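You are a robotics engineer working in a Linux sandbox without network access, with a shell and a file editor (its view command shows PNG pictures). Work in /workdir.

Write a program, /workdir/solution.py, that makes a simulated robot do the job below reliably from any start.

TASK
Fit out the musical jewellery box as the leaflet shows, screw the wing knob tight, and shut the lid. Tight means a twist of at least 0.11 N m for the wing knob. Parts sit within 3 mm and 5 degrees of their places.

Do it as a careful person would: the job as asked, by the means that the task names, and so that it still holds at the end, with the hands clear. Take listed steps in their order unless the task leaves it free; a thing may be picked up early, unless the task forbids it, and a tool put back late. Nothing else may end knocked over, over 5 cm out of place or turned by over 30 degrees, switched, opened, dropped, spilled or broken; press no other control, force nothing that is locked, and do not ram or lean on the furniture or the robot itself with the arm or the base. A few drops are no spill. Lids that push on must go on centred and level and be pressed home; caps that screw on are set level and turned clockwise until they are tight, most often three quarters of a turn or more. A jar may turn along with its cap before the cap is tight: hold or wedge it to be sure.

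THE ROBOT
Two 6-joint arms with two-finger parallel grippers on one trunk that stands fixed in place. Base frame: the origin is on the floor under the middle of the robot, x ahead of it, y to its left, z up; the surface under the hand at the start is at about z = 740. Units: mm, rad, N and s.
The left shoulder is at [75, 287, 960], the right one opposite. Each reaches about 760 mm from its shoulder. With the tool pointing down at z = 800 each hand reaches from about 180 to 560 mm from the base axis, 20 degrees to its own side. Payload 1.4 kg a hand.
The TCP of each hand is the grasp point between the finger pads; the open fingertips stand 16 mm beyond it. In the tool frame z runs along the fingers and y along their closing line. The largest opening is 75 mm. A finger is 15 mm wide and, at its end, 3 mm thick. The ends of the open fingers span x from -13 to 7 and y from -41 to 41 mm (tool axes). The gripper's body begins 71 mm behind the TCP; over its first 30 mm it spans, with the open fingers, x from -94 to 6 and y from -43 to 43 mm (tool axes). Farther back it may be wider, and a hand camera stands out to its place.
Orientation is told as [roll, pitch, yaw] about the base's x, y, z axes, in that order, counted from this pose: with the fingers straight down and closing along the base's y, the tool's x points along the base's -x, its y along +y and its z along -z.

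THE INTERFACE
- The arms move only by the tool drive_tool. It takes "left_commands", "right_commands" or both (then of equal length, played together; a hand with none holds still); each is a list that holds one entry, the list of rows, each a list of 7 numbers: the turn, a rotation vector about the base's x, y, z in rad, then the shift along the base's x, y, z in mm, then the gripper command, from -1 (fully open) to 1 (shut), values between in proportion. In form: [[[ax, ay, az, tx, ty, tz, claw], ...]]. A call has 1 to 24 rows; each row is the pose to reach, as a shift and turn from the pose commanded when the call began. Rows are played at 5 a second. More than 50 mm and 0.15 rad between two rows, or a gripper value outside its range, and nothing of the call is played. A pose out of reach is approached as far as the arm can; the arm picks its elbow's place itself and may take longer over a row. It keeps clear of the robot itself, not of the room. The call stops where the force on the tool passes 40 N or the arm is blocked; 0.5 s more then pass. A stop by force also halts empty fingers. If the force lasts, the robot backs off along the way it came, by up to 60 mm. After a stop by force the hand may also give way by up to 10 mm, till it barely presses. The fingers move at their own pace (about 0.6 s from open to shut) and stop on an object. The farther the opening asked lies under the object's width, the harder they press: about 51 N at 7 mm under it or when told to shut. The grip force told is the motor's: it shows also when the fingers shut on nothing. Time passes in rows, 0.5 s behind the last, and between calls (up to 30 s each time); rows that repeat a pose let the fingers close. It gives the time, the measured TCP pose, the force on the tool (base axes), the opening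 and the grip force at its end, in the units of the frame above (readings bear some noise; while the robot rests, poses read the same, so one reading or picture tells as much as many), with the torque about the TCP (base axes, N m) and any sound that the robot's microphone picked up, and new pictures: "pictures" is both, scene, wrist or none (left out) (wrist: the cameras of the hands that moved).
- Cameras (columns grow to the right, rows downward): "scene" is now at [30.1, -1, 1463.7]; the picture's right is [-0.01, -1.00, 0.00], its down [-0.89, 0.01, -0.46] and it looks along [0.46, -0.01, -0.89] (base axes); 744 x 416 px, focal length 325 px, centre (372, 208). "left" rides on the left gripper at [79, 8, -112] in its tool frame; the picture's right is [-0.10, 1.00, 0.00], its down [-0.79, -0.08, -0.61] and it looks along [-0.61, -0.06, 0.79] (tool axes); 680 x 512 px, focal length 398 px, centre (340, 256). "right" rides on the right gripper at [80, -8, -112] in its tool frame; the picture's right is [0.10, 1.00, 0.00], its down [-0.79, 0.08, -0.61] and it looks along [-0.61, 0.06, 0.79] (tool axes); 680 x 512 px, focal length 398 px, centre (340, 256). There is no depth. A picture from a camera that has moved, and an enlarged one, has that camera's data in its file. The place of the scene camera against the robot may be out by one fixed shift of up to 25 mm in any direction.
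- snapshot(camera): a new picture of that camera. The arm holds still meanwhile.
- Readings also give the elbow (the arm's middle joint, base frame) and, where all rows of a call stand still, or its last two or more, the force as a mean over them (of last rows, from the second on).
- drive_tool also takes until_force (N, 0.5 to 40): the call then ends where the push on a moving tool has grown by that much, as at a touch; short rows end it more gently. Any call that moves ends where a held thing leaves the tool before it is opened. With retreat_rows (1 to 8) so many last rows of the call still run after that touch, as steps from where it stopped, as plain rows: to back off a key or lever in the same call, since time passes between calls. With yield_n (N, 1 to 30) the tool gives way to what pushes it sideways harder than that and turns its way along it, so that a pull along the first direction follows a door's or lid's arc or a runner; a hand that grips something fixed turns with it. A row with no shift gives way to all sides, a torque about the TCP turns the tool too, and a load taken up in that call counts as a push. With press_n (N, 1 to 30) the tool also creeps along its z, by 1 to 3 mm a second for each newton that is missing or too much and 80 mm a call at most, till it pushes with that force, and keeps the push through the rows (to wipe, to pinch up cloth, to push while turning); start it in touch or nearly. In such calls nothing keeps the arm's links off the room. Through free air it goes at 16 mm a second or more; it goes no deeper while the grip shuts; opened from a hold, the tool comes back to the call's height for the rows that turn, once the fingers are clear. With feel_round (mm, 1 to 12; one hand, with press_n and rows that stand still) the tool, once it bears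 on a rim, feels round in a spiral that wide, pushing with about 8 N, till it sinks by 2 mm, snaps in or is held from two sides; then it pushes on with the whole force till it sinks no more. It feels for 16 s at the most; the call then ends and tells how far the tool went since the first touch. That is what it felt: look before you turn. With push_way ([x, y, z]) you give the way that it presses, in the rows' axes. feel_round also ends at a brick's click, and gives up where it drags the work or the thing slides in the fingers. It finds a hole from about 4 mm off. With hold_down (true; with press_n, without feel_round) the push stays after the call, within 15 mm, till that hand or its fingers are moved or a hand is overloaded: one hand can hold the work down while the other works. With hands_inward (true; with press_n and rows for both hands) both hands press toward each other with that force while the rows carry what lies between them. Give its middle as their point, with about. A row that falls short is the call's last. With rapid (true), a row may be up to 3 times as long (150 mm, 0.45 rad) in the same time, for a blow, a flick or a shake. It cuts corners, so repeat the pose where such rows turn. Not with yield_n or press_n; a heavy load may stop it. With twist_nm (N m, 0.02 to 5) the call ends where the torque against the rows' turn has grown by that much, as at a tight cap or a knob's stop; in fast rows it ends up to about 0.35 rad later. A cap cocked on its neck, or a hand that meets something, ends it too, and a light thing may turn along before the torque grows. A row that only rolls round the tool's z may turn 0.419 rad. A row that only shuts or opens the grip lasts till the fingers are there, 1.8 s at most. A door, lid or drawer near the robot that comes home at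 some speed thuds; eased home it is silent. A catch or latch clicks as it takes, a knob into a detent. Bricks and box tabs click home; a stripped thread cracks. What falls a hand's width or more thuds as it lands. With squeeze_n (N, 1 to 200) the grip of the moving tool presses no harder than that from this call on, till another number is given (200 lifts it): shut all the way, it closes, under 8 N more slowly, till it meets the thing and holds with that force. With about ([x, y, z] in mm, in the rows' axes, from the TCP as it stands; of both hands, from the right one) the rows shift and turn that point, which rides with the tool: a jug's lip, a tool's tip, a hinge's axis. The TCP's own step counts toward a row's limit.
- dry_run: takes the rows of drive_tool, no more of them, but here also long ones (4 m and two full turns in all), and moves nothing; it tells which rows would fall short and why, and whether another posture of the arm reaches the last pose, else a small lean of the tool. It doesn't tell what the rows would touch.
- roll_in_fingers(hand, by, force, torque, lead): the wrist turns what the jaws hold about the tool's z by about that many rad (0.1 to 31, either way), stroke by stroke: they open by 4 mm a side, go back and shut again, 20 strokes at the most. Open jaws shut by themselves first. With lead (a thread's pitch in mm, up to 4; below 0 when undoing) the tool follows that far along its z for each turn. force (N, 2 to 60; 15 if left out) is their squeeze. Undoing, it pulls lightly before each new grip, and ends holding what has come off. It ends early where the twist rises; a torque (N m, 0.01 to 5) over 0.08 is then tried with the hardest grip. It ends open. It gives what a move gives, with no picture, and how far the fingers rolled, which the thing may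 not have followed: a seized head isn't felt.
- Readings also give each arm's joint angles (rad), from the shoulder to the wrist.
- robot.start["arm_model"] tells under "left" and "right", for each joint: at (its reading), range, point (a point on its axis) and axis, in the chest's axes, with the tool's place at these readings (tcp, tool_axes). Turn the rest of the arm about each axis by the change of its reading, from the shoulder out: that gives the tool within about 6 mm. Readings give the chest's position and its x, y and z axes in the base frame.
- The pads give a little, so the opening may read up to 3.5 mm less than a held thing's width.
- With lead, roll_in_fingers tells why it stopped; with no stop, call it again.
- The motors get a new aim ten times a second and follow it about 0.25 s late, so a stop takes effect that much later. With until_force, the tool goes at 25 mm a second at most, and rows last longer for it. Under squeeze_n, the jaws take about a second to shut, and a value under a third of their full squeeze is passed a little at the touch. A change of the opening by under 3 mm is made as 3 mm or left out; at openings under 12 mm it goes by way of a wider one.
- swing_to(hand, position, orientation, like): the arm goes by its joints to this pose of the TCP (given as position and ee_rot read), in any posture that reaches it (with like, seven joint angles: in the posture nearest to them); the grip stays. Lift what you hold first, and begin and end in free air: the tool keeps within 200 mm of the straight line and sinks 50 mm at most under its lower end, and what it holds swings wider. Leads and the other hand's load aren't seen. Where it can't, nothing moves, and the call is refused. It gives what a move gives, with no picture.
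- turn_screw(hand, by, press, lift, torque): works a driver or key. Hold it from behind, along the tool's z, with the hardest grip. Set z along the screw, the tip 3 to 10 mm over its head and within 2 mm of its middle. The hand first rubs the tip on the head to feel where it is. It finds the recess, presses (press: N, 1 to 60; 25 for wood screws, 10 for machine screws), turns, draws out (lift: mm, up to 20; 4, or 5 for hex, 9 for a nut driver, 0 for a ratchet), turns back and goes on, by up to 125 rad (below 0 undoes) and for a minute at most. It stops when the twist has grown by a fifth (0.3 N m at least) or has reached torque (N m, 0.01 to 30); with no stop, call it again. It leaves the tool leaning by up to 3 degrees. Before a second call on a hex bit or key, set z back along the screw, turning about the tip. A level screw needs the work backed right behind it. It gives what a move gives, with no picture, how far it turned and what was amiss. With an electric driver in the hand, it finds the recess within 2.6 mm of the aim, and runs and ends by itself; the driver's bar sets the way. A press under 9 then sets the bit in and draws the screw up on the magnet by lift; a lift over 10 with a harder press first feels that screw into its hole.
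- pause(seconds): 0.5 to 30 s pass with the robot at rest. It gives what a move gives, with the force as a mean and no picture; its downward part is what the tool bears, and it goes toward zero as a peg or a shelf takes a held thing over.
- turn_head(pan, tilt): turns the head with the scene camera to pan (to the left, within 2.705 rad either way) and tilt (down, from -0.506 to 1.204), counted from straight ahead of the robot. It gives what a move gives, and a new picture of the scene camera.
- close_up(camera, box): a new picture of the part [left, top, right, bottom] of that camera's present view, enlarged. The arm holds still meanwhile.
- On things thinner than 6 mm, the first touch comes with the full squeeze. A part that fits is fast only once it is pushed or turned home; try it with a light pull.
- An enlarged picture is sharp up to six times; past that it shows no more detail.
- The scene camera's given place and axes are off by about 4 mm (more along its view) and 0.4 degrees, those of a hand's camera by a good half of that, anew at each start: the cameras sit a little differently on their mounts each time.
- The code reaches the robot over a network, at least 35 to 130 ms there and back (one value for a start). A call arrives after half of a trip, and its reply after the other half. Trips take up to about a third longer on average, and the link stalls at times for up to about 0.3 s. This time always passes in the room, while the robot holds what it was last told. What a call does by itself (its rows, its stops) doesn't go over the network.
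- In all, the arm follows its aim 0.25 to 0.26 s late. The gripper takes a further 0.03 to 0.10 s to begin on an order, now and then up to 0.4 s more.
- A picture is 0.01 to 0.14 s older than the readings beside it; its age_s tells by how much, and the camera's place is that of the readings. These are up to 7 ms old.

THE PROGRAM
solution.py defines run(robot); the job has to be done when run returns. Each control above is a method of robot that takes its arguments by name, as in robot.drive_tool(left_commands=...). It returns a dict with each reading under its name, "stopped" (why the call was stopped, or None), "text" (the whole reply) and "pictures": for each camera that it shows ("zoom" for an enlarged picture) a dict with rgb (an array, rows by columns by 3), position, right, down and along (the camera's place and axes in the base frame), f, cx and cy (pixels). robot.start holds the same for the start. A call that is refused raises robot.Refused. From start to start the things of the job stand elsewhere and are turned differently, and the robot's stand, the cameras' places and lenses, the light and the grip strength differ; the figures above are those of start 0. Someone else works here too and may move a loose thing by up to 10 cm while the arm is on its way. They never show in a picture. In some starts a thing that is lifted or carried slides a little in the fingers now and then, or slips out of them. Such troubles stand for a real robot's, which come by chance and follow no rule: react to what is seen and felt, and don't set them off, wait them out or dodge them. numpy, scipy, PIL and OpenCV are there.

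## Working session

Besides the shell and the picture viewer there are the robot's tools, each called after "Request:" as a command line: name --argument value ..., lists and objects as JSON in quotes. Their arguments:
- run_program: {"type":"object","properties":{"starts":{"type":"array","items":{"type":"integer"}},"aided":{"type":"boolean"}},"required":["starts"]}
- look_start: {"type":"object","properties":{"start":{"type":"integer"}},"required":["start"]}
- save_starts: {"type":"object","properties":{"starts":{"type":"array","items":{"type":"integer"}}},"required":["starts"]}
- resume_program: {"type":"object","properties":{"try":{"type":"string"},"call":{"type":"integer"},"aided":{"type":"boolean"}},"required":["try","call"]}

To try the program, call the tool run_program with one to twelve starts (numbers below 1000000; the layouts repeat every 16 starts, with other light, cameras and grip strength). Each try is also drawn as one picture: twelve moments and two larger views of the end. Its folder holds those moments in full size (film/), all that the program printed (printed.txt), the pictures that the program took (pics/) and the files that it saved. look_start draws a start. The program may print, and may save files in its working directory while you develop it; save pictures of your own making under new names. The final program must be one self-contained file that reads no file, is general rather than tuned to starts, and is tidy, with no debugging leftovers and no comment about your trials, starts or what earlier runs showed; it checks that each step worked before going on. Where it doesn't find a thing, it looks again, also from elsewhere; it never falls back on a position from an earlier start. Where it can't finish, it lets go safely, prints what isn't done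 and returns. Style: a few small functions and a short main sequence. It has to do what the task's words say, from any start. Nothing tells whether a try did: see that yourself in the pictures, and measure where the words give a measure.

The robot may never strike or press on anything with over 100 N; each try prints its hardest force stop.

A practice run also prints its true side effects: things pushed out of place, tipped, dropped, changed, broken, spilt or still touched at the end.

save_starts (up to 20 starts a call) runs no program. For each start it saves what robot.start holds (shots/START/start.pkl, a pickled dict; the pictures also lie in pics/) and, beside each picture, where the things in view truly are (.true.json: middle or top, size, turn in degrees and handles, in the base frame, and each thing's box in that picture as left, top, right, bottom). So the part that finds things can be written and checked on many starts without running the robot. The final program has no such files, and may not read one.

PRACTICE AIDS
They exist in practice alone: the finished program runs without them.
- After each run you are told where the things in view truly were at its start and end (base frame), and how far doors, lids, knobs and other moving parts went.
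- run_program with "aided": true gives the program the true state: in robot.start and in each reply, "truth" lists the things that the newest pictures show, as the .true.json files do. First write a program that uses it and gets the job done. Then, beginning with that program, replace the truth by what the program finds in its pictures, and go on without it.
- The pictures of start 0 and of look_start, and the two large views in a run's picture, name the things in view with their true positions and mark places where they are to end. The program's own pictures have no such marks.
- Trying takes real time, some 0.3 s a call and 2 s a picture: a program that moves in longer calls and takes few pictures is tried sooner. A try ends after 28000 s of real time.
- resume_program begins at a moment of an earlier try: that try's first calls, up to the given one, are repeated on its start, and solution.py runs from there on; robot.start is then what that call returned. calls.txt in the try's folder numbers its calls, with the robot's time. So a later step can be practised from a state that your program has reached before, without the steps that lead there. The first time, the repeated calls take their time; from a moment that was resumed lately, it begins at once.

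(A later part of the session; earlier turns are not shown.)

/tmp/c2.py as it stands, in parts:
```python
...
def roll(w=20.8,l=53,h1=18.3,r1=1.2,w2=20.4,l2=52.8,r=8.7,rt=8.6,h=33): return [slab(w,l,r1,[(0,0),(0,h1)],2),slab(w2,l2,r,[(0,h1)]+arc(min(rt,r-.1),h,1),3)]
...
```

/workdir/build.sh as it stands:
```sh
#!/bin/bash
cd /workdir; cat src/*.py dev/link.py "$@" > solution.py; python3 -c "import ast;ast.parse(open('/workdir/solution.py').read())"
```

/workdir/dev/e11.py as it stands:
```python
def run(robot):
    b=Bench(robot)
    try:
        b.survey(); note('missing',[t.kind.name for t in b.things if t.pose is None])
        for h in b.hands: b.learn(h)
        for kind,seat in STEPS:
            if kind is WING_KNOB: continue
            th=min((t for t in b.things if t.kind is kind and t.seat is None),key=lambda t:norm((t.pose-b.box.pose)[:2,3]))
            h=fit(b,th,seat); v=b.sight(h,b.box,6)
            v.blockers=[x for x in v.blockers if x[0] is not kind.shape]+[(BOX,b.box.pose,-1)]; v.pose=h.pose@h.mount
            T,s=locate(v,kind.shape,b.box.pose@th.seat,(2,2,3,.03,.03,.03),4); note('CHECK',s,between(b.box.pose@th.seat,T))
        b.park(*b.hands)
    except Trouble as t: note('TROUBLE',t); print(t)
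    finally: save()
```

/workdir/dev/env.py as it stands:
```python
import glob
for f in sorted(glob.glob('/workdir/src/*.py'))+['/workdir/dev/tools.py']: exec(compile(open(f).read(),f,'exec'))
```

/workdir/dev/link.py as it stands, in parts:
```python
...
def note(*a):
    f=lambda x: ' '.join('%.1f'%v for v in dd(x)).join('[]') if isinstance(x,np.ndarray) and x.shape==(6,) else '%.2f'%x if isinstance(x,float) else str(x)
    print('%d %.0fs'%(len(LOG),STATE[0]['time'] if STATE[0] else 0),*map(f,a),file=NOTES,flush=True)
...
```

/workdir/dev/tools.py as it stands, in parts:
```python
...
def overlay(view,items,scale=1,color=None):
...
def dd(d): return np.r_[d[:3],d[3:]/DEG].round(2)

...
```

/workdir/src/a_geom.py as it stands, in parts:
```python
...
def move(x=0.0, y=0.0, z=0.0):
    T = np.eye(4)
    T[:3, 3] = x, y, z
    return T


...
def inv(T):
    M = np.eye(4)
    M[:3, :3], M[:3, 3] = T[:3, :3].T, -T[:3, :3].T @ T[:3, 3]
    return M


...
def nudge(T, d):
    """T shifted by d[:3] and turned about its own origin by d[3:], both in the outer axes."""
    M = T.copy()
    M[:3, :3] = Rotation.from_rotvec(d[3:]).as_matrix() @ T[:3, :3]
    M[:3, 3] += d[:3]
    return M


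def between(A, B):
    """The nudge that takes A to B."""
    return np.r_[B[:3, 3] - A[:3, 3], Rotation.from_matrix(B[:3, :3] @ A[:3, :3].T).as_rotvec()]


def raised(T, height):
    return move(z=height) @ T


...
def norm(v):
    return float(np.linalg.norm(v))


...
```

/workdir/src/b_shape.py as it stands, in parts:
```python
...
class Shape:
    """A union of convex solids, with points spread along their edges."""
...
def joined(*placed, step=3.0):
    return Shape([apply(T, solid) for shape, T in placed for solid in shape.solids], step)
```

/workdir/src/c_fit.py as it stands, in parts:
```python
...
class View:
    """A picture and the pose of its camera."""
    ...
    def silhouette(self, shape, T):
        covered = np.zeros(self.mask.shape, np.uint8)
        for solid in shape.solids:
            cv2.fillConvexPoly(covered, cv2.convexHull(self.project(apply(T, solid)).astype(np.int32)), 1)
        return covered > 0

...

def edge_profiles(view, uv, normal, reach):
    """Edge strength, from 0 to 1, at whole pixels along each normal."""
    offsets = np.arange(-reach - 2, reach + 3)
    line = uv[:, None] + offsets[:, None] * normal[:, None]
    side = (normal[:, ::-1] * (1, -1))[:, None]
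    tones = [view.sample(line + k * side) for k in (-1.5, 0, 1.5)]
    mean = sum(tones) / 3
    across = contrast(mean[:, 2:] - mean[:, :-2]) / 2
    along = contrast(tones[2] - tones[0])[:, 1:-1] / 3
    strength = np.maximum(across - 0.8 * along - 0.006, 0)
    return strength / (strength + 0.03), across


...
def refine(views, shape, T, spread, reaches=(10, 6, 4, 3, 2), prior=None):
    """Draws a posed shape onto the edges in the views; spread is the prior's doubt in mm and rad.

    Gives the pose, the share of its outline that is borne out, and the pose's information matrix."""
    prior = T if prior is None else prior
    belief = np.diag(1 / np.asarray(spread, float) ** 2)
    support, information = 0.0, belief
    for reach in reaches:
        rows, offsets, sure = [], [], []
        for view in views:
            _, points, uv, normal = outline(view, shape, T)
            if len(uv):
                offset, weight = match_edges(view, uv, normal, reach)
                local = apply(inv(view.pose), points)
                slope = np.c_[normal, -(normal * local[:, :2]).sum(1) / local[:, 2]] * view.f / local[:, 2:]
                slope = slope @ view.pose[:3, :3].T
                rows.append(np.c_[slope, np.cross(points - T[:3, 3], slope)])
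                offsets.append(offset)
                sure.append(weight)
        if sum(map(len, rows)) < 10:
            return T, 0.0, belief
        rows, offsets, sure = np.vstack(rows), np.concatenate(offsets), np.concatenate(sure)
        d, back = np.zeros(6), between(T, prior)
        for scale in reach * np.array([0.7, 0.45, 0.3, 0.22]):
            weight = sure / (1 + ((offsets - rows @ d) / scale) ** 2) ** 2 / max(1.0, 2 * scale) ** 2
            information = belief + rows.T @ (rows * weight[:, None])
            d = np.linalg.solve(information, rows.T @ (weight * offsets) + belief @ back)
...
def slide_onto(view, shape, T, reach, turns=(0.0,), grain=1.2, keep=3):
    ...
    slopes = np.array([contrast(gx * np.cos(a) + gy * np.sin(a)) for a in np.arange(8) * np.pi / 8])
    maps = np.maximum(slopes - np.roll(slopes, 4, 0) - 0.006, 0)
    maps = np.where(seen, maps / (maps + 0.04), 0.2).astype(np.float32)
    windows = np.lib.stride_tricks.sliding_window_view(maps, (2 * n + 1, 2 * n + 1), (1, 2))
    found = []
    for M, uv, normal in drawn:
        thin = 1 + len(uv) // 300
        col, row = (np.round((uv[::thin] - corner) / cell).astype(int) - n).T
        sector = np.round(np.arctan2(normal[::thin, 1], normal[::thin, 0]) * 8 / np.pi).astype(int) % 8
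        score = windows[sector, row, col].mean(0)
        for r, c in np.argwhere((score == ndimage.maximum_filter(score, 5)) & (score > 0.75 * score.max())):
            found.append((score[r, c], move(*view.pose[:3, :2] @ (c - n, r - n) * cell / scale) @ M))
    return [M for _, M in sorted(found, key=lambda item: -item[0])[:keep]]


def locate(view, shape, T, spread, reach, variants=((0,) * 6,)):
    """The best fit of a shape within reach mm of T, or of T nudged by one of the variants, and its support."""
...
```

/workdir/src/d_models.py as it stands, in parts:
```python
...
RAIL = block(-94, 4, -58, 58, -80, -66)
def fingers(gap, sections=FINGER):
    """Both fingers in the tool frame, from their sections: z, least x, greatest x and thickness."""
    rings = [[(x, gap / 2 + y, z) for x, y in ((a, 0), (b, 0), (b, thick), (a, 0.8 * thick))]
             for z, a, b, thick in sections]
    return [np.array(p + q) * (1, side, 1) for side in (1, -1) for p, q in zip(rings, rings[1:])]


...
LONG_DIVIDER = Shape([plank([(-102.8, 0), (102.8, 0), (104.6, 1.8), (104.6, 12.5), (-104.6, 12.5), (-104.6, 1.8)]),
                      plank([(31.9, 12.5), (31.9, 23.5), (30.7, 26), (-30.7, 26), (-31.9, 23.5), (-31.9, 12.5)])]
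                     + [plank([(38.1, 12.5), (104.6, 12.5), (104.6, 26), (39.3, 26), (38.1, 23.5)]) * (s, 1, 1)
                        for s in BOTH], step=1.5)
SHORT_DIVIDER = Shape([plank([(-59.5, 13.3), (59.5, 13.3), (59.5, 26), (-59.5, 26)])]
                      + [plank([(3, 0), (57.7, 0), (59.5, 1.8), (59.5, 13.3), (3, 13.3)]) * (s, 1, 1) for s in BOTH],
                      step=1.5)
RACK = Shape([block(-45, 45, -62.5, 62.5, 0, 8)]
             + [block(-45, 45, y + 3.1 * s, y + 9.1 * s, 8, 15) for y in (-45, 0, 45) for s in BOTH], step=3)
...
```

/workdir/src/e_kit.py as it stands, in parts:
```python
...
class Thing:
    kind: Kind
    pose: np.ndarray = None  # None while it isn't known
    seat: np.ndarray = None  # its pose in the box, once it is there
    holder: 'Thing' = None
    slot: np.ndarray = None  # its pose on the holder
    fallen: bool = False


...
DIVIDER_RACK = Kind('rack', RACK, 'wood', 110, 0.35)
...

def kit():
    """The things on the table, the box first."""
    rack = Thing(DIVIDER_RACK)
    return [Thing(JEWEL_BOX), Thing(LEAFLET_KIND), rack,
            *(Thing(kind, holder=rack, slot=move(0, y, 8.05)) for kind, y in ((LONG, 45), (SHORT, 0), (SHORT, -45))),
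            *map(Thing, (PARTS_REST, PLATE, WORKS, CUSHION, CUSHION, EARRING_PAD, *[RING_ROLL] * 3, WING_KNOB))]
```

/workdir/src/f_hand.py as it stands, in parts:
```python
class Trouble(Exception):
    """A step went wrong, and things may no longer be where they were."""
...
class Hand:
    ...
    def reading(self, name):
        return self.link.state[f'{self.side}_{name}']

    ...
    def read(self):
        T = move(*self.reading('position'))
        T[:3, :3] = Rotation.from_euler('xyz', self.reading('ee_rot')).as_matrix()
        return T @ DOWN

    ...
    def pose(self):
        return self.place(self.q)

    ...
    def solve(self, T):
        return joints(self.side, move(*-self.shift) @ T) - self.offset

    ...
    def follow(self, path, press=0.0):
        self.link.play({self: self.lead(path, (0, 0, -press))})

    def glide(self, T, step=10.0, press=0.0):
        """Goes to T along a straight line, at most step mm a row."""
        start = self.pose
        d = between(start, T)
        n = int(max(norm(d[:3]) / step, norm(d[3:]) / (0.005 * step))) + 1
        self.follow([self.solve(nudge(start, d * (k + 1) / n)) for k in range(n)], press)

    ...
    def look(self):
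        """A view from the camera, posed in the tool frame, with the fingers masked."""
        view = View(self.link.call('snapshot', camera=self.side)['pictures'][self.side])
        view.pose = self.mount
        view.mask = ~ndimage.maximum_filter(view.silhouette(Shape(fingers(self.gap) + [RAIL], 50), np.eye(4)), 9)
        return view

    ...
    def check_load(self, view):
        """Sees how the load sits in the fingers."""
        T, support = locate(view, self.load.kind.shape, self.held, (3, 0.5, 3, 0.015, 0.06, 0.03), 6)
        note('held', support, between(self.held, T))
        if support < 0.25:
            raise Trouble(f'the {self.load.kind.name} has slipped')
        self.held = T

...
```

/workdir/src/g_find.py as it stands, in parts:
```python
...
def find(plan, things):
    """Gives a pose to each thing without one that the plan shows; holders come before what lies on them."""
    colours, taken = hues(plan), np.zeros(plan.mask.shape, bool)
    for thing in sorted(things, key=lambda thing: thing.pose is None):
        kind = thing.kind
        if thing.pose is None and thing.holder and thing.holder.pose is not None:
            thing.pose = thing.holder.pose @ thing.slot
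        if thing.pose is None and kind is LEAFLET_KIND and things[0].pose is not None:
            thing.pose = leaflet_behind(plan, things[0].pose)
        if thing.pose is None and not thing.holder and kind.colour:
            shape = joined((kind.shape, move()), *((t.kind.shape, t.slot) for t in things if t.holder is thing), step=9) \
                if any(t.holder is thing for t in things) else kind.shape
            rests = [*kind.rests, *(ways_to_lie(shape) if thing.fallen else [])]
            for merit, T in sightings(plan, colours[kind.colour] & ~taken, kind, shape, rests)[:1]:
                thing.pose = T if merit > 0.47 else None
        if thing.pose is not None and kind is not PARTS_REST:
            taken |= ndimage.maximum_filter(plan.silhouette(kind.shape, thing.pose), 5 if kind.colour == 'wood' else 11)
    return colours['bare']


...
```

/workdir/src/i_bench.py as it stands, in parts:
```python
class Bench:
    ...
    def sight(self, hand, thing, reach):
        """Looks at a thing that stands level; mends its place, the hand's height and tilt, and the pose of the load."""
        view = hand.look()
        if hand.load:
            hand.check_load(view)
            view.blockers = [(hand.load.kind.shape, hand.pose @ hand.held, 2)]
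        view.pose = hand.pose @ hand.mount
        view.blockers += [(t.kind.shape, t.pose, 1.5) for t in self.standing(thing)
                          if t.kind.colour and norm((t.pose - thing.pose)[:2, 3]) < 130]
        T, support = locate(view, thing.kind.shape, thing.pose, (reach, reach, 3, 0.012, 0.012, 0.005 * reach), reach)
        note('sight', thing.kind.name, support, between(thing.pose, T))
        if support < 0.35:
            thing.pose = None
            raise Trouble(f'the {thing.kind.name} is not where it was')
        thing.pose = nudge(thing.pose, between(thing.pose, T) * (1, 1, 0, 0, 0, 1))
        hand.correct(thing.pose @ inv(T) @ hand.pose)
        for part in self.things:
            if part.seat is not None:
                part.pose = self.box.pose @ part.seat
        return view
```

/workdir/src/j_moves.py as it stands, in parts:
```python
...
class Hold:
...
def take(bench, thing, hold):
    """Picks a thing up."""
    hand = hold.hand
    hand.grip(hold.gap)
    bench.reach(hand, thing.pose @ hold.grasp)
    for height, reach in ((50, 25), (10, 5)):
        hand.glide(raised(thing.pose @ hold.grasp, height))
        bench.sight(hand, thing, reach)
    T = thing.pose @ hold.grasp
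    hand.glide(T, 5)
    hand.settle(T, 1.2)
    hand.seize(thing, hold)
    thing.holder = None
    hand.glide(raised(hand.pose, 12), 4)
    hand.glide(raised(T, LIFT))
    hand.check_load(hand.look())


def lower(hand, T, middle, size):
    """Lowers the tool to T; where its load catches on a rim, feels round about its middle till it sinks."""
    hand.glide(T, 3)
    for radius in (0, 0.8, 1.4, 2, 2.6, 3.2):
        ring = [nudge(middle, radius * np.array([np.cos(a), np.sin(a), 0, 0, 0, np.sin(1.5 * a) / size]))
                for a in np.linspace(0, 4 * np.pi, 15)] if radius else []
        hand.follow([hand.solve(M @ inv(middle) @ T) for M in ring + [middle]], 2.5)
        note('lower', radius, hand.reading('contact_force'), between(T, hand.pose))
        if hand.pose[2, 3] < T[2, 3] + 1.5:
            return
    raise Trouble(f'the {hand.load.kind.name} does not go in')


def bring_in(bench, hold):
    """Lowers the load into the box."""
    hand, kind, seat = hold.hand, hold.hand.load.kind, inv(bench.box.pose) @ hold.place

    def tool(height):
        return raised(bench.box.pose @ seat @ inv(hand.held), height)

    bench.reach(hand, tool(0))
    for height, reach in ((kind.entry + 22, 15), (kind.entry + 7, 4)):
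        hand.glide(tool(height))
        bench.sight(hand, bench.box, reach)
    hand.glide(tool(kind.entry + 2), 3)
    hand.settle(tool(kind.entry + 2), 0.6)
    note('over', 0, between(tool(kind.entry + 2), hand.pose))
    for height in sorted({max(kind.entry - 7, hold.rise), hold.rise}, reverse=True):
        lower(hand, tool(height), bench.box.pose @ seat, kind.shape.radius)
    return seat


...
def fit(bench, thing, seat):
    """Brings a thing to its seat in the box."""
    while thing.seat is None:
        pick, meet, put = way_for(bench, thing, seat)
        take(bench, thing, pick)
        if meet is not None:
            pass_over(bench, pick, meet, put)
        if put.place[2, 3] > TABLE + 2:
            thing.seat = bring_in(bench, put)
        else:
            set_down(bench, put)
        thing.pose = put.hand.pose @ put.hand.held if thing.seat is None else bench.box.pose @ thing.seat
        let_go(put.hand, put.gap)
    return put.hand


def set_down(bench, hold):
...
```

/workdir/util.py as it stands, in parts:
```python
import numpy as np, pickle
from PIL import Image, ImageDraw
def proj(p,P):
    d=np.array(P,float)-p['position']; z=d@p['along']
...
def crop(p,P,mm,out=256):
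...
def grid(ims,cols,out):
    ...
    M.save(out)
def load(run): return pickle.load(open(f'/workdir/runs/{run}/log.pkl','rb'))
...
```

```bash
cd /workdir; cat runs/019_start1/notes.txt runs/019_start7/notes.txt; cat > dev/fg.py <<'EOF'
import sys,glob
sys.path.insert(0,'/workdir')
from util import *
run=sys.argv[1]; fs=sorted(glob.glob(f'/workdir/runs/{run}/fit*.jpg'),key=lambda f:int(f.split('_')[-1][:-4]))
w=int(sys.argv[2]); sel=[f for f in fs if any(int(f.split('/fit')[-1][:3])==int(a) for a in sys.argv[3:])] if len(sys.argv)>3 else fs
ims=[]
for f in sel:
    i=Image.open(f).resize((w,w*512//680),Image.LANCZOS); ImageDraw.Draw(i).text((3,3),f.split('/')[-1],fill=(255,255,0)); ims.append(i)
grid(ims,min(len(ims),1400//w),'/tmp/a.png')
EOF
python3 dev/fg.py 019_start7 460; ls runs/019_start7
```

```text
13 13s missing []
18 29s learn left 0.76 [12.9 -26.6 10.2 -3.3 -2.9 1.4]
24 46s learn right 0.79 [0.4 -8.1 -7.1 -2.5 3.1 4.6]
24 46s way long divider 2.52 [('right', 10, 5.1, 25.1, 0), ('right', 10, 5.1, 12.1, 0)]
28 55s sight long divider 0.81 [-2.4 3.2 3.0 1.4 -0.1 0.0]
30 57s sight long divider 0.68 [-1.4 1.9 0.1 -0.6 0.0 -0.0]
37 64s seize 4.10 5.10
40 67s held 0.48 [0.3 -0.2 -0.4 0.1 -0.8 0.0]
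43 74s held 0.89 [3.1 0.1 -3.6 -0.7 1.9 0.0]
43 74s sight box 0.80 [-3.0 0.9 -4.4 -0.7 0.4 -0.1]
45 76s held 0.91 [0.6 0.0 -1.1 -0.1 0.2 0.0]
45 76s sight box 0.78 [-1.0 2.4 0.6 0.2 0.1 0.2]
51 83s over 0 [-2.2 -4.3 3.8 -1.1 0.2 -0.3]
53 86s lower 0 [0.9, -0.3, 7.4] [-3.4 -5.3 5.8 -1.5 0.3 -0.1]
54 90s lower 0.80 [2.3, 0.8, 5.0] [-2.8 -5.8 2.3 -1.7 0.1 -0.2]
55 94s lower 1.40 [2.2, 0.7, 4.6] [-2.8 -5.7 2.1 -1.7 0.1 -0.2]
56 98s lower 2 [2.5, 1.7, 3.9] [-2.7 -5.7 1.8 -1.8 0.1 -0.2]
57 102s lower 2.60 [0.1, 0.4, 2.6] [-2.7 -5.5 1.7 -1.8 -0.0 -0.2]
58 106s lower 3.20 [2.0, -0.3, 4.8] [-2.8 -5.4 1.7 -1.8 0.0 -0.2]
58 106s TROUBLE the long divider does not go in
12 9s missing ['wing knob']
17 24s learn left 0.72 [-8.2 12.9 -2.6 0.3 1.7 4.9]
24 41s learn right 0.75 [-1.8 -1.2 -2.9 -2.3 -0.7 -0.0]
24 41s way long divider 3.00 [('left', 10, 5.1, 25.1, 0), ('left', 10, 5.1, 12.1, 0)]
30 56s sight long divider 0.69 [-10.7 2.8 5.0 0.2 -0.1 0.1]
32 59s sight long divider 0.60 [-0.6 0.4 -1.3 0.3 -0.3 0.1]
36 63s seize 3.90 5.10
39 67s held 0.56 [-1.1 0.1 1.5 0.3 -1.1 -0.4]
42 72s held 0.64 [-0.6 0.1 0.8 -0.5 -0.3 -0.1]
42 72s sight box 0.75 [-1.1 2.5 -3.1 -0.3 0.5 0.2]
44 75s held 0.66 [-0.2 0.0 0.3 -0.2 -0.2 0.0]
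44 75s sight box 0.74 [-0.5 -1.2 -0.3 -0.1 0.1 -0.1]
50 82s over 0 [0.9 -0.0 -1.9 -0.0 -0.1 0.4]
52 84s lower 0 [0.4, -0.8, 4.4] [0.7 -1.0 3.4 -0.3 -0.3 -0.1]
53 88s lower 0.80 [3.8, -1.3, 2.5] [0.8 -1.0 1.4 -0.4 -0.3 0.0]
55 92s lower 0 [1.1, -0.2, 12.5] [0.7 -1.2 16.7 -0.4 -0.5 -0.0]
56 96s lower 0.80 [2.5, -1.9, 8.2] [1.4 -0.9 17.6 -0.3 -0.6 0.2]
57 100s lower 1.40 [2.9, -1.7, 9.6] [0.8 -1.5 17.6 -0.2 -0.6 0.1]
58 104s lower 2 [3.0, -2.4, 9.2] [0.7 -1.5 17.7 -0.4 -0.8 0.1]
59 108s lower 2.60 [2.9, -2.1, 8.5] [0.8 -1.4 17.6 -0.4 -0.9 0.1]
60 112s lower 3.20 [3.1, -1.9, 8.1] [0.9 -1.6 17.6 -0.1 -0.7 0.1]
60 112s TROUBLE the long divider does not go in
calls.txt
film
film.png
fit017_0.jpg
fit024_1.jpg
fit030_2.jpg
fit032_3.jpg
fit039_4.jpg
fit042_5.jpg
fit042_6.jpg
fit044_7.jpg
fit044_8.jpg
fits.pkl
log.pkl
notes.txt
pics
printed.txt
solution.py
```

View /tmp/a.png

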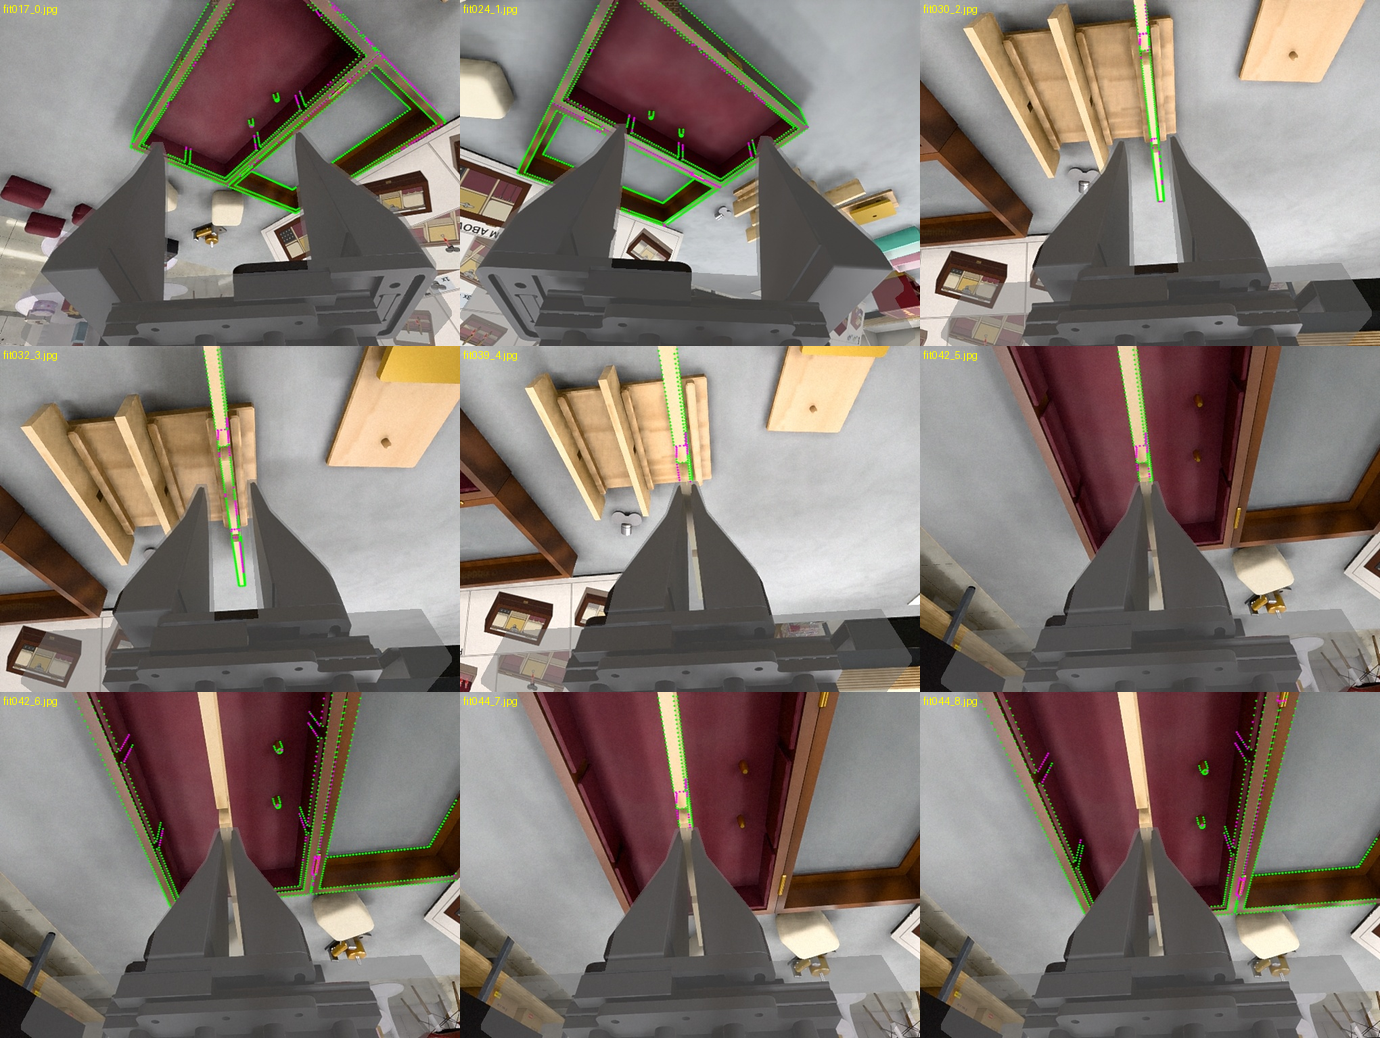

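```bash
cd /workdir; python3 - <<'EOF'
p='/workdir/src/c_fit.py'; s=open(p).read()
s=s.replace('''def edge_profiles(''','''def rarity(normal):
    """Weights, of mean one, that give the few edges in an odd direction their say."""
    sector = np.round(np.arctan2(normal[:, 1], normal[:, 0]) * 8 / np.pi).astype(int) % 8
    counts = np.bincount(sector, minlength=8)
    weight = (counts + np.roll(counts, 1) + np.roll(counts, -1) + 0.03 * len(normal))[sector] ** -0.7
    return sector, weight / weight.mean()


def edge_profiles(''')
s=s.replace("rows, offsets, sure = [], [], []","rows, offsets, sure = [], [], []")
s=s.replace("sure.append(weight)","sure.append(weight * rarity(normal)[1])")
s=s.replace("""        sector = np.round(np.arctan2(normal[::thin, 1], normal[::thin, 0]) * 8 / np.pi).astype(int) % 8
        score = windows[sector, row, col].mean(0)""","""        sector, weight = rarity(normal[::thin])
        score = np.average(windows[sector, row, col], axis=0, weights=weight)""")
open(p,'w').write(s)
p='/workdir/src/f_hand.py'; s=open(p).read()
s=s.replace("Shape(fingers(self.gap) + [RAIL], 50)","Shape(fingers(self.gap + 3.5) + [RAIL], 50)")
s=s.replace("(3, 0.5, 3, 0.015, 0.06, 0.03), 6)","(2.5, 0.5, 1.5, 0.012, 0.04, 0.02), 6)")
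open(p,'w').write(s)
p='/workdir/dev/tools.py'; s=open(p).read()
s+='''
def refit(run,k):
    F=pickle.load(open(f'/workdir/runs/{run}/fits.pkl','rb'))[k]; rgb=cv2.imdecode(F['rgb'],1); P=F['pose']
    v=View(dict(rgb=rgb,f=F['f'],cx=F['centre'][0]+.5,cy=F['centre'][1]+.5,position=P[:3,3],right=P[:3,0],down=P[:3,1],along=P[:3,2]))
    v.mask=np.unpackbits(F['mask'])[:v.mask.size].reshape(v.mask.shape)>0; v.blockers=[(Shape(b,50),M,m) for b,M,m in F['blockers']]
    return v,F
'''
open(p,'w').write(s)
EOF
cat > /tmp/t.py <<'EOF'
exec(open('/workdir/dev/env.py').read())
FULL=joined((RACK,move()),(LONG_DIVIDER,move(0,45,8.05)),(SHORT_DIVIDER,move(0,0,8.05)),(SHORT_DIVIDER,move(0,-45,8.05)),step=2)
ims=[]
for run in ('019_start7','019_start1'):
    v,F=refit(run,2); v.blockers=[]; R=F['T']@inv(move(0,45,8.05))
    T,s=locate(v,FULL,R,(25,25,3,.012,.012,.12),25); print('rack',s,dd(between(F['T'],T@move(0,45,8.05)))); ims.append(overlay(v,[(FULL,T)]).crop((100,0,560,400)))
    v,F=refit(run,2); T,s=locate(v,LONG_DIVIDER,F['T'],F['spread'],25); print('div',s,dd(between(F['T'],T)))
    P=None
    for k in (4,5,7):
        v,F=refit(run,k); P=F['T'] if P is None else P
        v.mask=~ndimage.maximum_filter(v.silhouette(Shape(fingers(7.5)+[RAIL],50),move()),9)
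        T,s=locate(v,LONG_DIVIDER,P,(2.5,.5,1.5,.012,.04,.02),10); print('held',s,dd(between(P,T)))
        if k!=7: ims.append(overlay(v,[(LONG_DIVIDER,T)]).crop((100,0,560,400)))
grid(ims,3,'/tmp/a.png')
EOF
python3 /tmp/t.py
```

```text
rack 0.6338861808642581 [-0.21  2.7  -1.14  0.64  0.28  0.08]
div 0.6711962925546725 [ 0.14  2.82 -1.56  0.13  0.15  0.03]
held 0.5295732893896966 [-4.47  0.05  0.14  0.95  3.38 -0.08]
held 0.6606384782418102 [-5.14  0.19 -0.19  0.58  2.39 -0.17]
held 0.643814282001471 [-4.4   0.14 -0.16  0.45  3.21  0.03]
rack 0.6642024832285419 [-2.75  2.88  3.13  0.61  0.09 -0.04]
div 0.8005221333709532 [-2.14  3.2   2.58  1.37 -0.34  0.06]
held 0.5787841050648829 [ 0.81 -0.04  0.04  0.07  0.09 -0.09]
held 0.7584644537231012 [ 0.99  0.02 -0.17 -0.05  0.16 -0.07]
held 0.7861053307061049 [ 1.19  0.04 -0.31 -0.09  0.47 -0.08]
```

View /tmp/a.png

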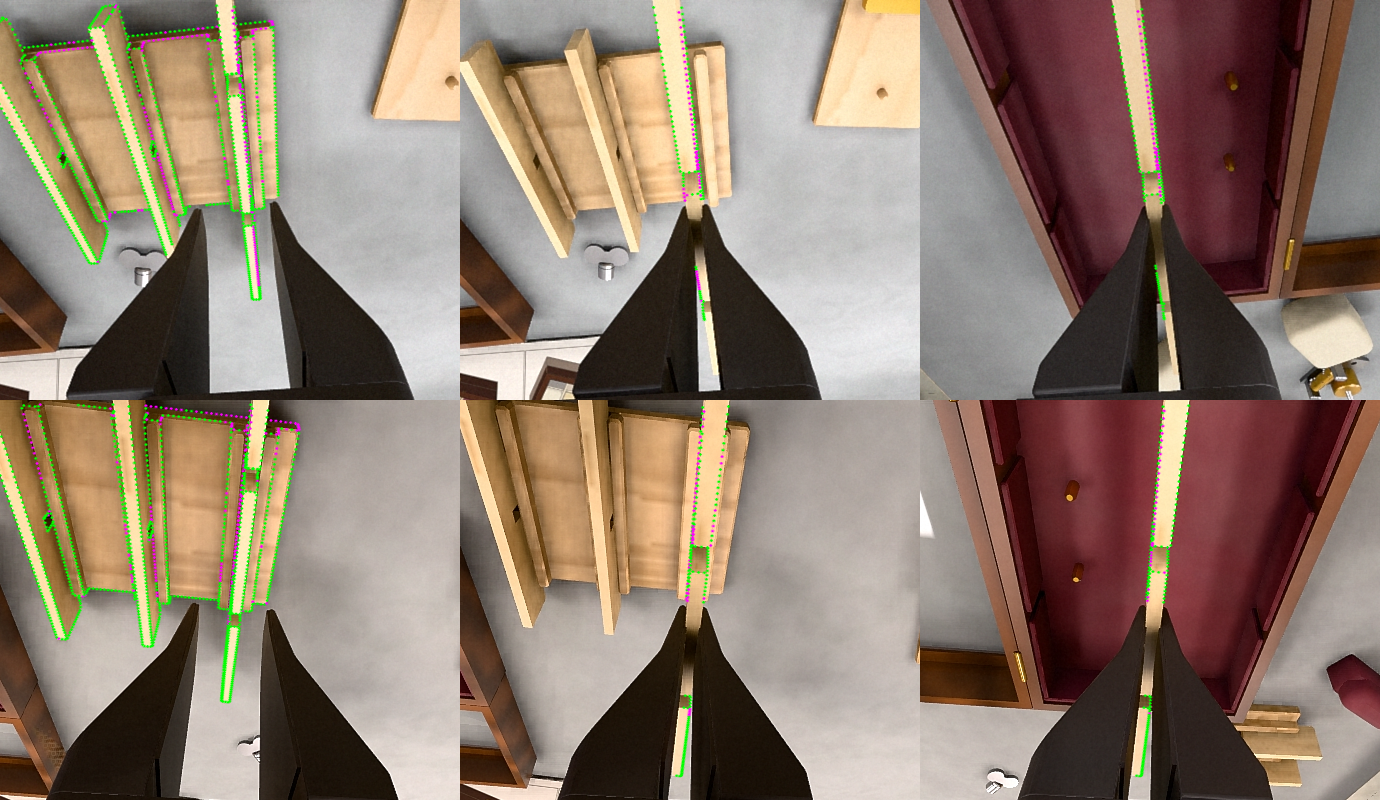

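```bash
cd /workdir; python3 - <<'EOF'
p='/workdir/src/j_moves.py'; s=open(p).read()
a=s.index("def lower("); b=s.index("def bring_in(")
s=s[:a]+'''def lower(hand, T, middle, size):
    """Lowers the tool to T; where its load catches on a rim, feels round about its middle till it sinks."""
    radii = [0.8, 1.3, 1.8, 2.4, 3.0, 3.6]
    while (above := hand.pose[2, 3] - T[2, 3]) > 1.2:
        hand.glide(raised(T, max(above - 6, -1.5)), 2)
        now = hand.pose[2, 3] - T[2, 3]
        note('lower', hand.reading('contact_force'), between(T, hand.pose))
        if now > max(above - 3, 1.2):
            if not radii:
                raise Trouble(f'the {hand.load.kind.name} does not go in')
            radius = radii.pop(0)
            ring = [nudge(middle, radius * np.array([np.cos(a), np.sin(a), 0, 0, 0, np.sin(1.5 * a) / size]))
                    for a in np.linspace(0, 4 * np.pi, 17)]
            hand.follow([hand.solve(raised(M @ inv(middle) @ T, now)) for M in ring + [middle]], 2.5)
            note('ring', radius, hand.reading('contact_force'), between(T, hand.pose))


'''+s[b:]
s=s.replace("""    for height in sorted({max(kind.entry - 7, hold.rise), hold.rise}, reverse=True):
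        lower(hand, tool(height), bench.box.pose @ seat, kind.shape.radius)
""","""    lower(hand, tool(hold.rise), bench.box.pose @ seat, kind.shape.radius)
""")
s=s.replace("""    for height, reach in ((50, 25), (10, 5)):
        hand.glide(raised(thing.pose @ hold.grasp, height))
        bench.sight(hand, thing, reach)
""","""    for height, seen, reach in ((50, thing.holder or thing, 25), (10, thing, 5)):
        hand.glide(raised(thing.pose @ hold.grasp, height))
        bench.sight(hand, seen, reach)
""")
s=s.replace("((kind.entry + 22, 15), (kind.entry + 7, 4))","((kind.entry + 24, 15), (kind.entry + 9, 4))").replace("kind.entry + 2)","kind.entry + 4)")
s=s.replace("""    while thing.seat is None:""","""    while thing.holder is not bench.box:""")
s=s.replace("""            thing.seat = bring_in(bench, put)
        else:
            set_down(bench, put)
        thing.pose = put.hand.pose @ put.hand.held if thing.seat is None else bench.box.pose @ thing.seat
""","""            thing.slot, thing.holder = bring_in(bench, put), bench.box
        else:
            set_down(bench, put)
        thing.pose = bench.box.pose @ thing.slot if thing.holder else put.place
""")
open(p,'w').write(s)
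p='/workdir/src/e_kit.py'; s=open(p).read()
s=s.replace("    seat: np.ndarray = None  # its pose in the box, once it is there\n","").replace("holder: 'Thing' = None","holder: 'Thing' = None  # the rack or the box that it is in")
s=s.replace("def kit():",'''def laden(thing, things):
    """The shape of a thing; the rack's includes the dividers in it."""
    riders = [(t.kind.shape, t.slot) for t in things if t.holder is thing and thing.kind is DIVIDER_RACK]
    return joined((thing.kind.shape, move()), *riders) if riders else thing.kind.shape


def kit():''')
open(p,'w').write(s)
p='/workdir/src/g_find.py'; s=open(p).read()
a=s.index("            shape = joined("); b=s.index("            rests = [*kind")
s=s[:a]+"            shape = laden(thing, things)\n"+s[b:]
open(p,'w').write(s)
p='/workdir/src/i_bench.py'; s=open(p).read()
s=s.replace("""                          if t.kind.colour and norm((t.pose - thing.pose)[:2, 3]) < 130]
        T, support = locate(view, thing.kind.shape, thing.pose, (reach, reach, 3, 0.012, 0.012, 0.005 * reach), reach)""",
"""                          if t.kind.colour and norm((t.pose - thing.pose)[:2, 3]) < 130
                          and (t.holder is not thing or thing is self.box)]
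        spread = np.array([0, 0, 0.5, 0.003, 0.003, 0]) + reach * np.array([1, 1, 0.15, 0.0005, 0.0005, 0.005])
        T, support = locate(view, laden(thing, self.things), thing.pose, spread, reach)""")
s=s.replace("""            if part.seat is not None:
                part.pose = self.box.pose @ part.seat""","""            if part.holder is thing:
                part.pose = thing.pose @ part.slot""")
open(p,'w').write(s)
p='/workdir/dev/e11.py'; s=open(p).read()
s=s.replace("t.seat is None","t.holder is not b.box").replace("th.seat","th.slot")
open(p,'w').write(s)
EOF
sed -i 's/t.seat is None/t.holder is not b.box/; s/th.seat=seat;/th.slot=seat; th.holder=b.box;/' /tmp/p.py; ./build.sh dev/e11.py
```

```text
(no output)
```

Request:
run_program --starts '[1,7]'

```text
start 1: the program ran to its end; ended at 381 s after 245 calls; force stops 0; side effects: music roll is still touched; picture: runs/020_start1/film.png
truly, at the start (base frame, mm): jewellery box middle [396.0, -146.0, 757.0], turned -88.0 degrees; long divider middle [308.0, 95.0, 761.0], turned 4.0 degrees; short divider middle [311.0, 50.0, 761.0], turned 4.0 degrees; short divider middle [314.0, 5.0, 761.0], turned 4.0 degrees; music movement middle [377.0, -442.0, 757.0], turned 125.0 degrees; movement cover middle [295.0, 251.0, 756.0], turned 24.0 degrees; ring roll middle [254.0, -191.0, 757.0], turned -143.0 degrees; ring roll middle [243.0, -56.0, 757.0], turned 59.0 degrees; ring roll middle [198.0, -496.0, 757.0], turned -44.0 degrees; watch pillow middle [405.0, -341.0, 757.0], turned 46.0 degrees; watch pillow middle [251.0, -401.0, 757.0], turned 40.0 degrees; earring pad middle [512.0, -415.0, 755.0], turned -5.0 degrees; wing knob middle [515.0, 143.0, 746.0], turned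 -45.0 degrees; divider rack middle [311.0, 50.0, 748.0], turned -86.0 degrees; parts rest middle [318.0, 261.0, 747.0], turned 24.0 degrees; jewellery box glass lid middle [530.0, -141.0, 753.0], turned to 180.0 degrees (shut 0.0, open 180.0)
truly, at the end (base frame, mm): jewellery box middle [396.0, -145.0, 757.0], turned -88.0 degrees; long divider middle [396.0, -145.0, 759.0], turned 92.0 degrees; short divider middle [395.0, -109.0, 759.0], turned 2.0 degrees; music movement middle [425.0, -144.0, 763.0], turned -89.0 degrees; movement cover middle [425.0, -145.0, 771.0], turned -88.0 degrees; ring roll middle [254.0, -191.0, 757.0], turned -143.0 degrees; ring roll middle [243.0, -56.0, 757.0], turned 59.0 degrees; ring roll middle [198.0, -496.0, 757.0], turned -44.0 degrees; watch pillow middle [405.0, -341.0, 757.0], turned 46.0 degrees; watch pillow middle [251.0, -401.0, 757.0], turned 40.0 degrees; earring pad middle [512.0, -415.0, 755.0], turned -5.0 degrees; wing knob middle [515.0, 143.0, 746.0], turned -45.0 degrees; divider rack middle [311.0, 46.0, 748.0], turned -86.0 degrees; card drawer middle [338.0, 565.0, 755.0], turned -94.0 degrees; card drawer middle [338.0, 454.0, 755.0], turned -87.0 degrees; jewellery box glass lid middle [530.0, -140.0, 753.0], turned to 180.0 degrees (shut 0.0, open 180.0)
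truly, parts that move: jewellery box glass lid turns from 0 (shut) to 180 (open) degrees: 180 at the start, 180 to 180 on the way, 180 at the end
the fingers missed the ring roll

start 7: the program ran to its end; ended at 126 s after 67 calls; force stops 0; side effects: music long is still touched; picture: runs/020_start7/film.png
truly, at the start (base frame, mm): jewellery box middle [430.0, -10.0, 757.0], turned -86.0 degrees; long divider middle [468.0, 270.0, 761.0], turned 0.0 degrees; short divider middle [468.0, 225.0, 761.0], turned 0.0 degrees; short divider middle [468.0, 180.0, 761.0], turned 0.0 degrees; music movement middle [595.0, -284.0, 757.0], turned -109.0 degrees; movement cover middle [383.0, 375.0, 756.0], turned -7.0 degrees; ring roll middle [296.0, -321.0, 757.0], turned -96.0 degrees; ring roll middle [391.0, -344.0, 757.0], turned 70.0 degrees; ring roll middle [339.0, -407.0, 757.0], turned 95.0 degrees; watch pillow middle [446.0, -223.0, 757.0], turned 60.0 degrees; watch pillow middle [557.0, -182.0, 757.0], turned 126.0 degrees; earring pad middle [543.0, -386.0, 755.0], turned 3.0 degrees; wing knob middle [565.0, 194.0, 746.0], turned -104.0 degrees; card drawer middle [388.0, 554.0, 755.0], turned -87.0 degrees; parts rest middle [408.0, 372.0, 747.0], turned -7.0 degrees; card drawer middle [388.0, 665.0, 755.0], turned -94.0 degrees
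truly, at the end (base frame, mm): jewellery box middle [430.0, -10.0, 757.0], turned -86.0 degrees; long divider middle [431.0, -10.0, 759.0], turned -86.0 degrees; music movement middle [595.0, -284.0, 757.0], turned -109.0 degrees; movement cover middle [383.0, 375.0, 756.0], turned -7.0 degrees; ring roll middle [296.0, -321.0, 757.0], turned -96.0 degrees; ring roll middle [391.0, -344.0, 757.0], turned 70.0 degrees; ring roll middle [339.0, -407.0, 757.0], turned 95.0 degrees; watch pillow middle [446.0, -223.0, 757.0], turned 60.0 degrees; watch pillow middle [557.0, -182.0, 757.0], turned 126.0 degrees; earring pad middle [543.0, -386.0, 755.0], turned 3.0 degrees; jewellery box glass lid middle [564.0, -1.0, 753.0], turned to 180.0 degrees (shut 0.0, open 180.0); leaflet middle [769.0, -11.0, 873.0], turned -89.0 degrees; parts rest middle [408.0, 372.0, 747.0], turned -7.0 degrees
truly, parts that move: jewellery box glass lid turns from 0 (shut) to 180 (open) degrees: 180 at the start, 180 to 180 on the way, 180 at the end
the long divider does not go in
```

```bash
cd /workdir; grep -v -e "sight" -e "held" runs/020_start1/notes.txt | cut -c1-110; tail -22 runs/020_start7/notes.txt
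```

```text
13 13s missing []
18 30s learn left 0.74 [12.8 -26.1 10.4 -3.3 -2.9 1.4]
24 45s learn right 0.80 [0.1 -8.7 -7.5 -2.6 3.2 4.5]
24 45s way long divider 2.52 [('right', 10, 5.1, 25.1, 0), ('right', 10, 5.1, 12.1, 0)]
36 63s seize 4.10 5.10
50 82s over 0 [-0.5 0.3 -0.7 0.1 0.2 -0.1]
51 84s lower [-0.8, -0.5, 1.4] [-0.6 -0.7 23.3 -0.2 0.1 -0.1]
52 85s lower [-0.6, 0.0, 1.6] [-0.1 -0.1 18.1 0.1 -0.2 -0.1]
53 87s lower [-1.2, 0.2, 1.9] [0.5 -0.9 13.6 -0.1 -0.0 0.0]
54 89s lower [0.2, -0.8, 1.8] [-1.2 -0.2 7.1 -0.2 0.1 -0.0]
55 90s lower [-1.6, -0.8, 2.1] [-0.3 -0.3 1.3 0.0 -0.1 0.0]
56 91s lower [-1.1, -1.4, 2.3] [-0.1 0.0 1.3 0.1 -0.1 0.0]
57 96s ring 0.80 [1.2, 0.4, 2.1] [-0.8 0.3 1.5 -0.0 -0.1 0.0]
58 97s lower [-2.1, -1.1, 3.5] [0.1 -0.7 1.4 -0.0 -0.1 -0.0]
59 102s ring 1.30 [2.9, 1.3, 1.8] [-0.8 0.3 1.3 -0.0 -0.0 0.1]
60 103s lower [-1.7, -0.2, 3.6] [0.3 -0.5 1.2 -0.0 -0.1 -0.1]
65 108s CHECK 0.89 [0.4 0.2 1.3 -0.1 0.0 0.0]
65 108s way short divider 2.06 [('right', 0, 5.1, 25.1, 0), ('right', 0, 5.1, 12.1, 0)]
78 126s seize 4.10 5.10
88 140s over 0 [-0.3 0.0 -0.2 -0.1 0.0 -0.0]
89 141s lower [-0.9, 0.5, 3.1] [-1.2 0.1 23.8 -0.0 -0.1 0.1]
90 143s lower [-0.6, -0.4, 1.9] [-0.1 0.9 19.8 0.0 -0.2 0.1]
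91 144s lower [-0.1, 0.0, 2.4] [0.1 0.8 14.4 0.0 -0.2 0.1]
92 146s lower [-0.6, -0.8, 1.9] [0.2 0.7 9.5 -0.0 -0.1 0.1]
93 148s lower [-1.8, 0.6, 1.6] [-1.2 0.2 3.6 -0.0 -0.1 -0.0]
94 149s lower [-3.9, -0.9, 2.9] [0.3 1.1 1.1 0.0 -0.2 0.1]
99 154s CHECK 0.90 [-0.4 -0.1 2.5 0.3 0.8 -0.1]
99 154s way short divider 2.12 [('right', 0, 5.1, 25.1, 0), ('right', 0, 5.1, 12.1, 0)]
111 169s seize 3.70 5.10
121 183s over 0 [-0.2 -0.5 -0.1 -0.0 -0.0 -0.1]
122 184s lower [0.0, -0.1, 1.4] [-0.6 -0.3 23.1 0.1 0.0 -0.1]
123 186s lower [-2.2, -0.2, 1.0] [-0.4 -0.3 17.0 -0.1 0.2 -0.1]
124 187s lower [0.8, 0.8, 1.3] [-0.4 -0.4 10.9 0.1 0.0 -0.1]
125 189s lower [0.2, 0.2, 0.8] [0.6 0.2 5.5 0.1 -0.1 -0.1]
126 190s lower [-1.0, -0.6, 3.0] [0.7 0.3 0.7 0.1 0.0 -0.1]
131 196s CHECK 0.88 [-0.4 0.1 2.3 0.1 0.8 -0.0]
131 196s way movement 2.90 [('right', 0, 26, 46, 0), ('right', 0, 26, 33, 0)]
145 215s seize 24.80 26
157 235s over 0 [-0.0 0.2 -0.5 0.0 0.0 0.0]
158 237s lower [-0.2, -0.2, 0.3] [-0.1 0.4 24.0 0.0 -0.2 0.2]
159 238s lower [-1.0, -0.4, 0.8] [1.4 0.6 18.2 -0.0 -0.3 0.1]
160 240s lower [-2.0, 0.0, 0.5] [-1.0 0.1 11.1 0.0 -0.1 0.1]
161 242s lower [-4.0, -1.4, -0.9] [0.2 0.1 4.3 -0.1 0.1 0.1]
162 243s lower [1.3, 0.3, 4.6] [-1.1 0.0 1.6 0.0 -0.1 0.1]
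163 247s ring 0.80 [2.0, -0.2, 2.3] [-0.9 0.7 1.7 0.0 0.1 0.1]
164 249s lower [-0.6, -0.2, 3.8] [-0.4 -0.3 1.5 0.0 0.1 -0.1]
165 253s ring 1.30 [2.8, 0.5, 2.3] [-1.0 1.4 1.7 0.1 0.0 -0.1]
166 254s lower [0.3, 0.5, 3.1] [-0.2 0.1 1.3 0.1 0.0 -0.1]
167 259s ring 1.80 [2.4, 0.8, 3.1] [-0.8 1.7 1.6 0.1 0.0 -0.3]
168 260s lower [-0.4, 0.4, 4.1] [-0.4 0.2 1.3 -0.0 0.0 -0.5]
169 264s ring 2.40 [2.0, 0.5, 3.2] [-0.8 1.6 1.1 0.1 -0.1 -1.0]
174 269s CHECK 0.71 [-0.2 0.1 1.7 0.4 -0.0 -1.4]
174 269s way cover 6.86 [('left', 0, 62, 75, 0), ('left', 0, 62, 75, 0)]
187 292s seize 61.50 62
198 310s way cover 4.46 [('right', 20, 62, 75, 0), ('right', 20, 62, 69, 4)]
212 334s seize 61.20 62
223 351s over 0 [-0.1 -0.1 -0.9 -0.0 -0.0 0.2]
224 352s lower [-0.2, 0.4, 0.2] [-1.4 -0.1 4.4 -0.1 0.4 0.1]
225 354s lower [0.1, 0.1, 2.1] [-2.9 -0.3 -0.2 -0.2 0.4 0.1]
230 359s CHECK 0.91 [-0.8 -1.7 1.6 -0.3 -0.4 0.2]
230 359s way ring roll 5.73 [('right', 0, 53, 73, 0), ('right', 0, 53, 60, 11)]
245 381s seize 41.80 53
245 381s TROUBLE the fingers missed the ring roll
42 74s sight box 0.76 [-2.1 -0.4 2.1 -1.0 -0.0 0.1]
44 76s held 0.67 [-0.0 -0.0 -0.0 -0.1 -0.0 0.1]
44 76s sight box 0.74 [-0.6 -0.3 -1.0 -0.0 0.1 0.1]
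50 83s over 0 [0.4 -0.6 1.8 -0.1 -0.1 -0.1]
51 85s lower [-0.5, 2.4, 1.4] [-0.9 0.6 26.1 0.1 -0.1 -0.1]
52 86s lower [-1.5, 1.6, 0.2] [0.1 -0.6 22.5 0.0 -0.2 -0.2]
53 88s lower [-2.4, 1.7, 2.1] [-1.0 0.7 17.5 0.2 0.0 -0.1]
54 90s lower [-2.0, 2.5, 1.3] [-0.3 -0.1 14.4 -0.1 -0.1 -0.1]
55 91s lower [-2.1, 1.5, 1.6] [-0.1 -0.4 11.6 -0.1 -0.2 -0.2]
56 96s ring 0.80 [3.9, -2.5, 0.1] [-1.4 0.1 3.8 0.1 0.0 -0.2]
57 97s lower [-2.8, 1.9, 1.4] [-0.3 -0.2 1.6 -0.1 -0.1 -0.2]
58 101s ring 1.30 [2.8, -2.6, 2.3] [-1.3 -1.3 1.9 0.1 -0.2 -0.2]
59 103s lower [-3.7, 2.8, 2.2] [0.0 -0.3 1.6 -0.1 -0.1 -0.1]
60 107s ring 1.80 [1.7, 0.0, 1.5] [-1.4 -1.4 1.9 -0.0 -0.2 -0.2]
61 108s lower [-3.0, 1.2, 1.2] [0.0 -0.0 1.7 -0.1 -0.1 0.0]
62 113s ring 2.40 [3.7, -1.6, 1.9] [-1.5 -1.5 1.7 -0.1 -0.1 -0.2]
63 114s lower [-1.9, 0.0, 2.8] [0.3 0.2 1.8 -0.1 -0.1 0.0]
64 118s ring 3.00 [3.2, -2.3, 1.6] [-1.2 -1.8 2.2 -0.0 -0.3 -0.2]
65 120s lower [-6.1, 4.2, 0.2] [0.2 -0.0 1.6 -0.0 -0.2 -0.1]
66 124s ring 3.60 [4.6, -2.5, 3.0] [-1.0 -1.9 2.0 -0.1 -0.1 -0.4]
67 126s lower [-1.2, 0.5, 4.2] [0.2 -0.5 1.6 -0.1 -0.1 -0.1]
67 126s TROUBLE the long divider does not go in
```

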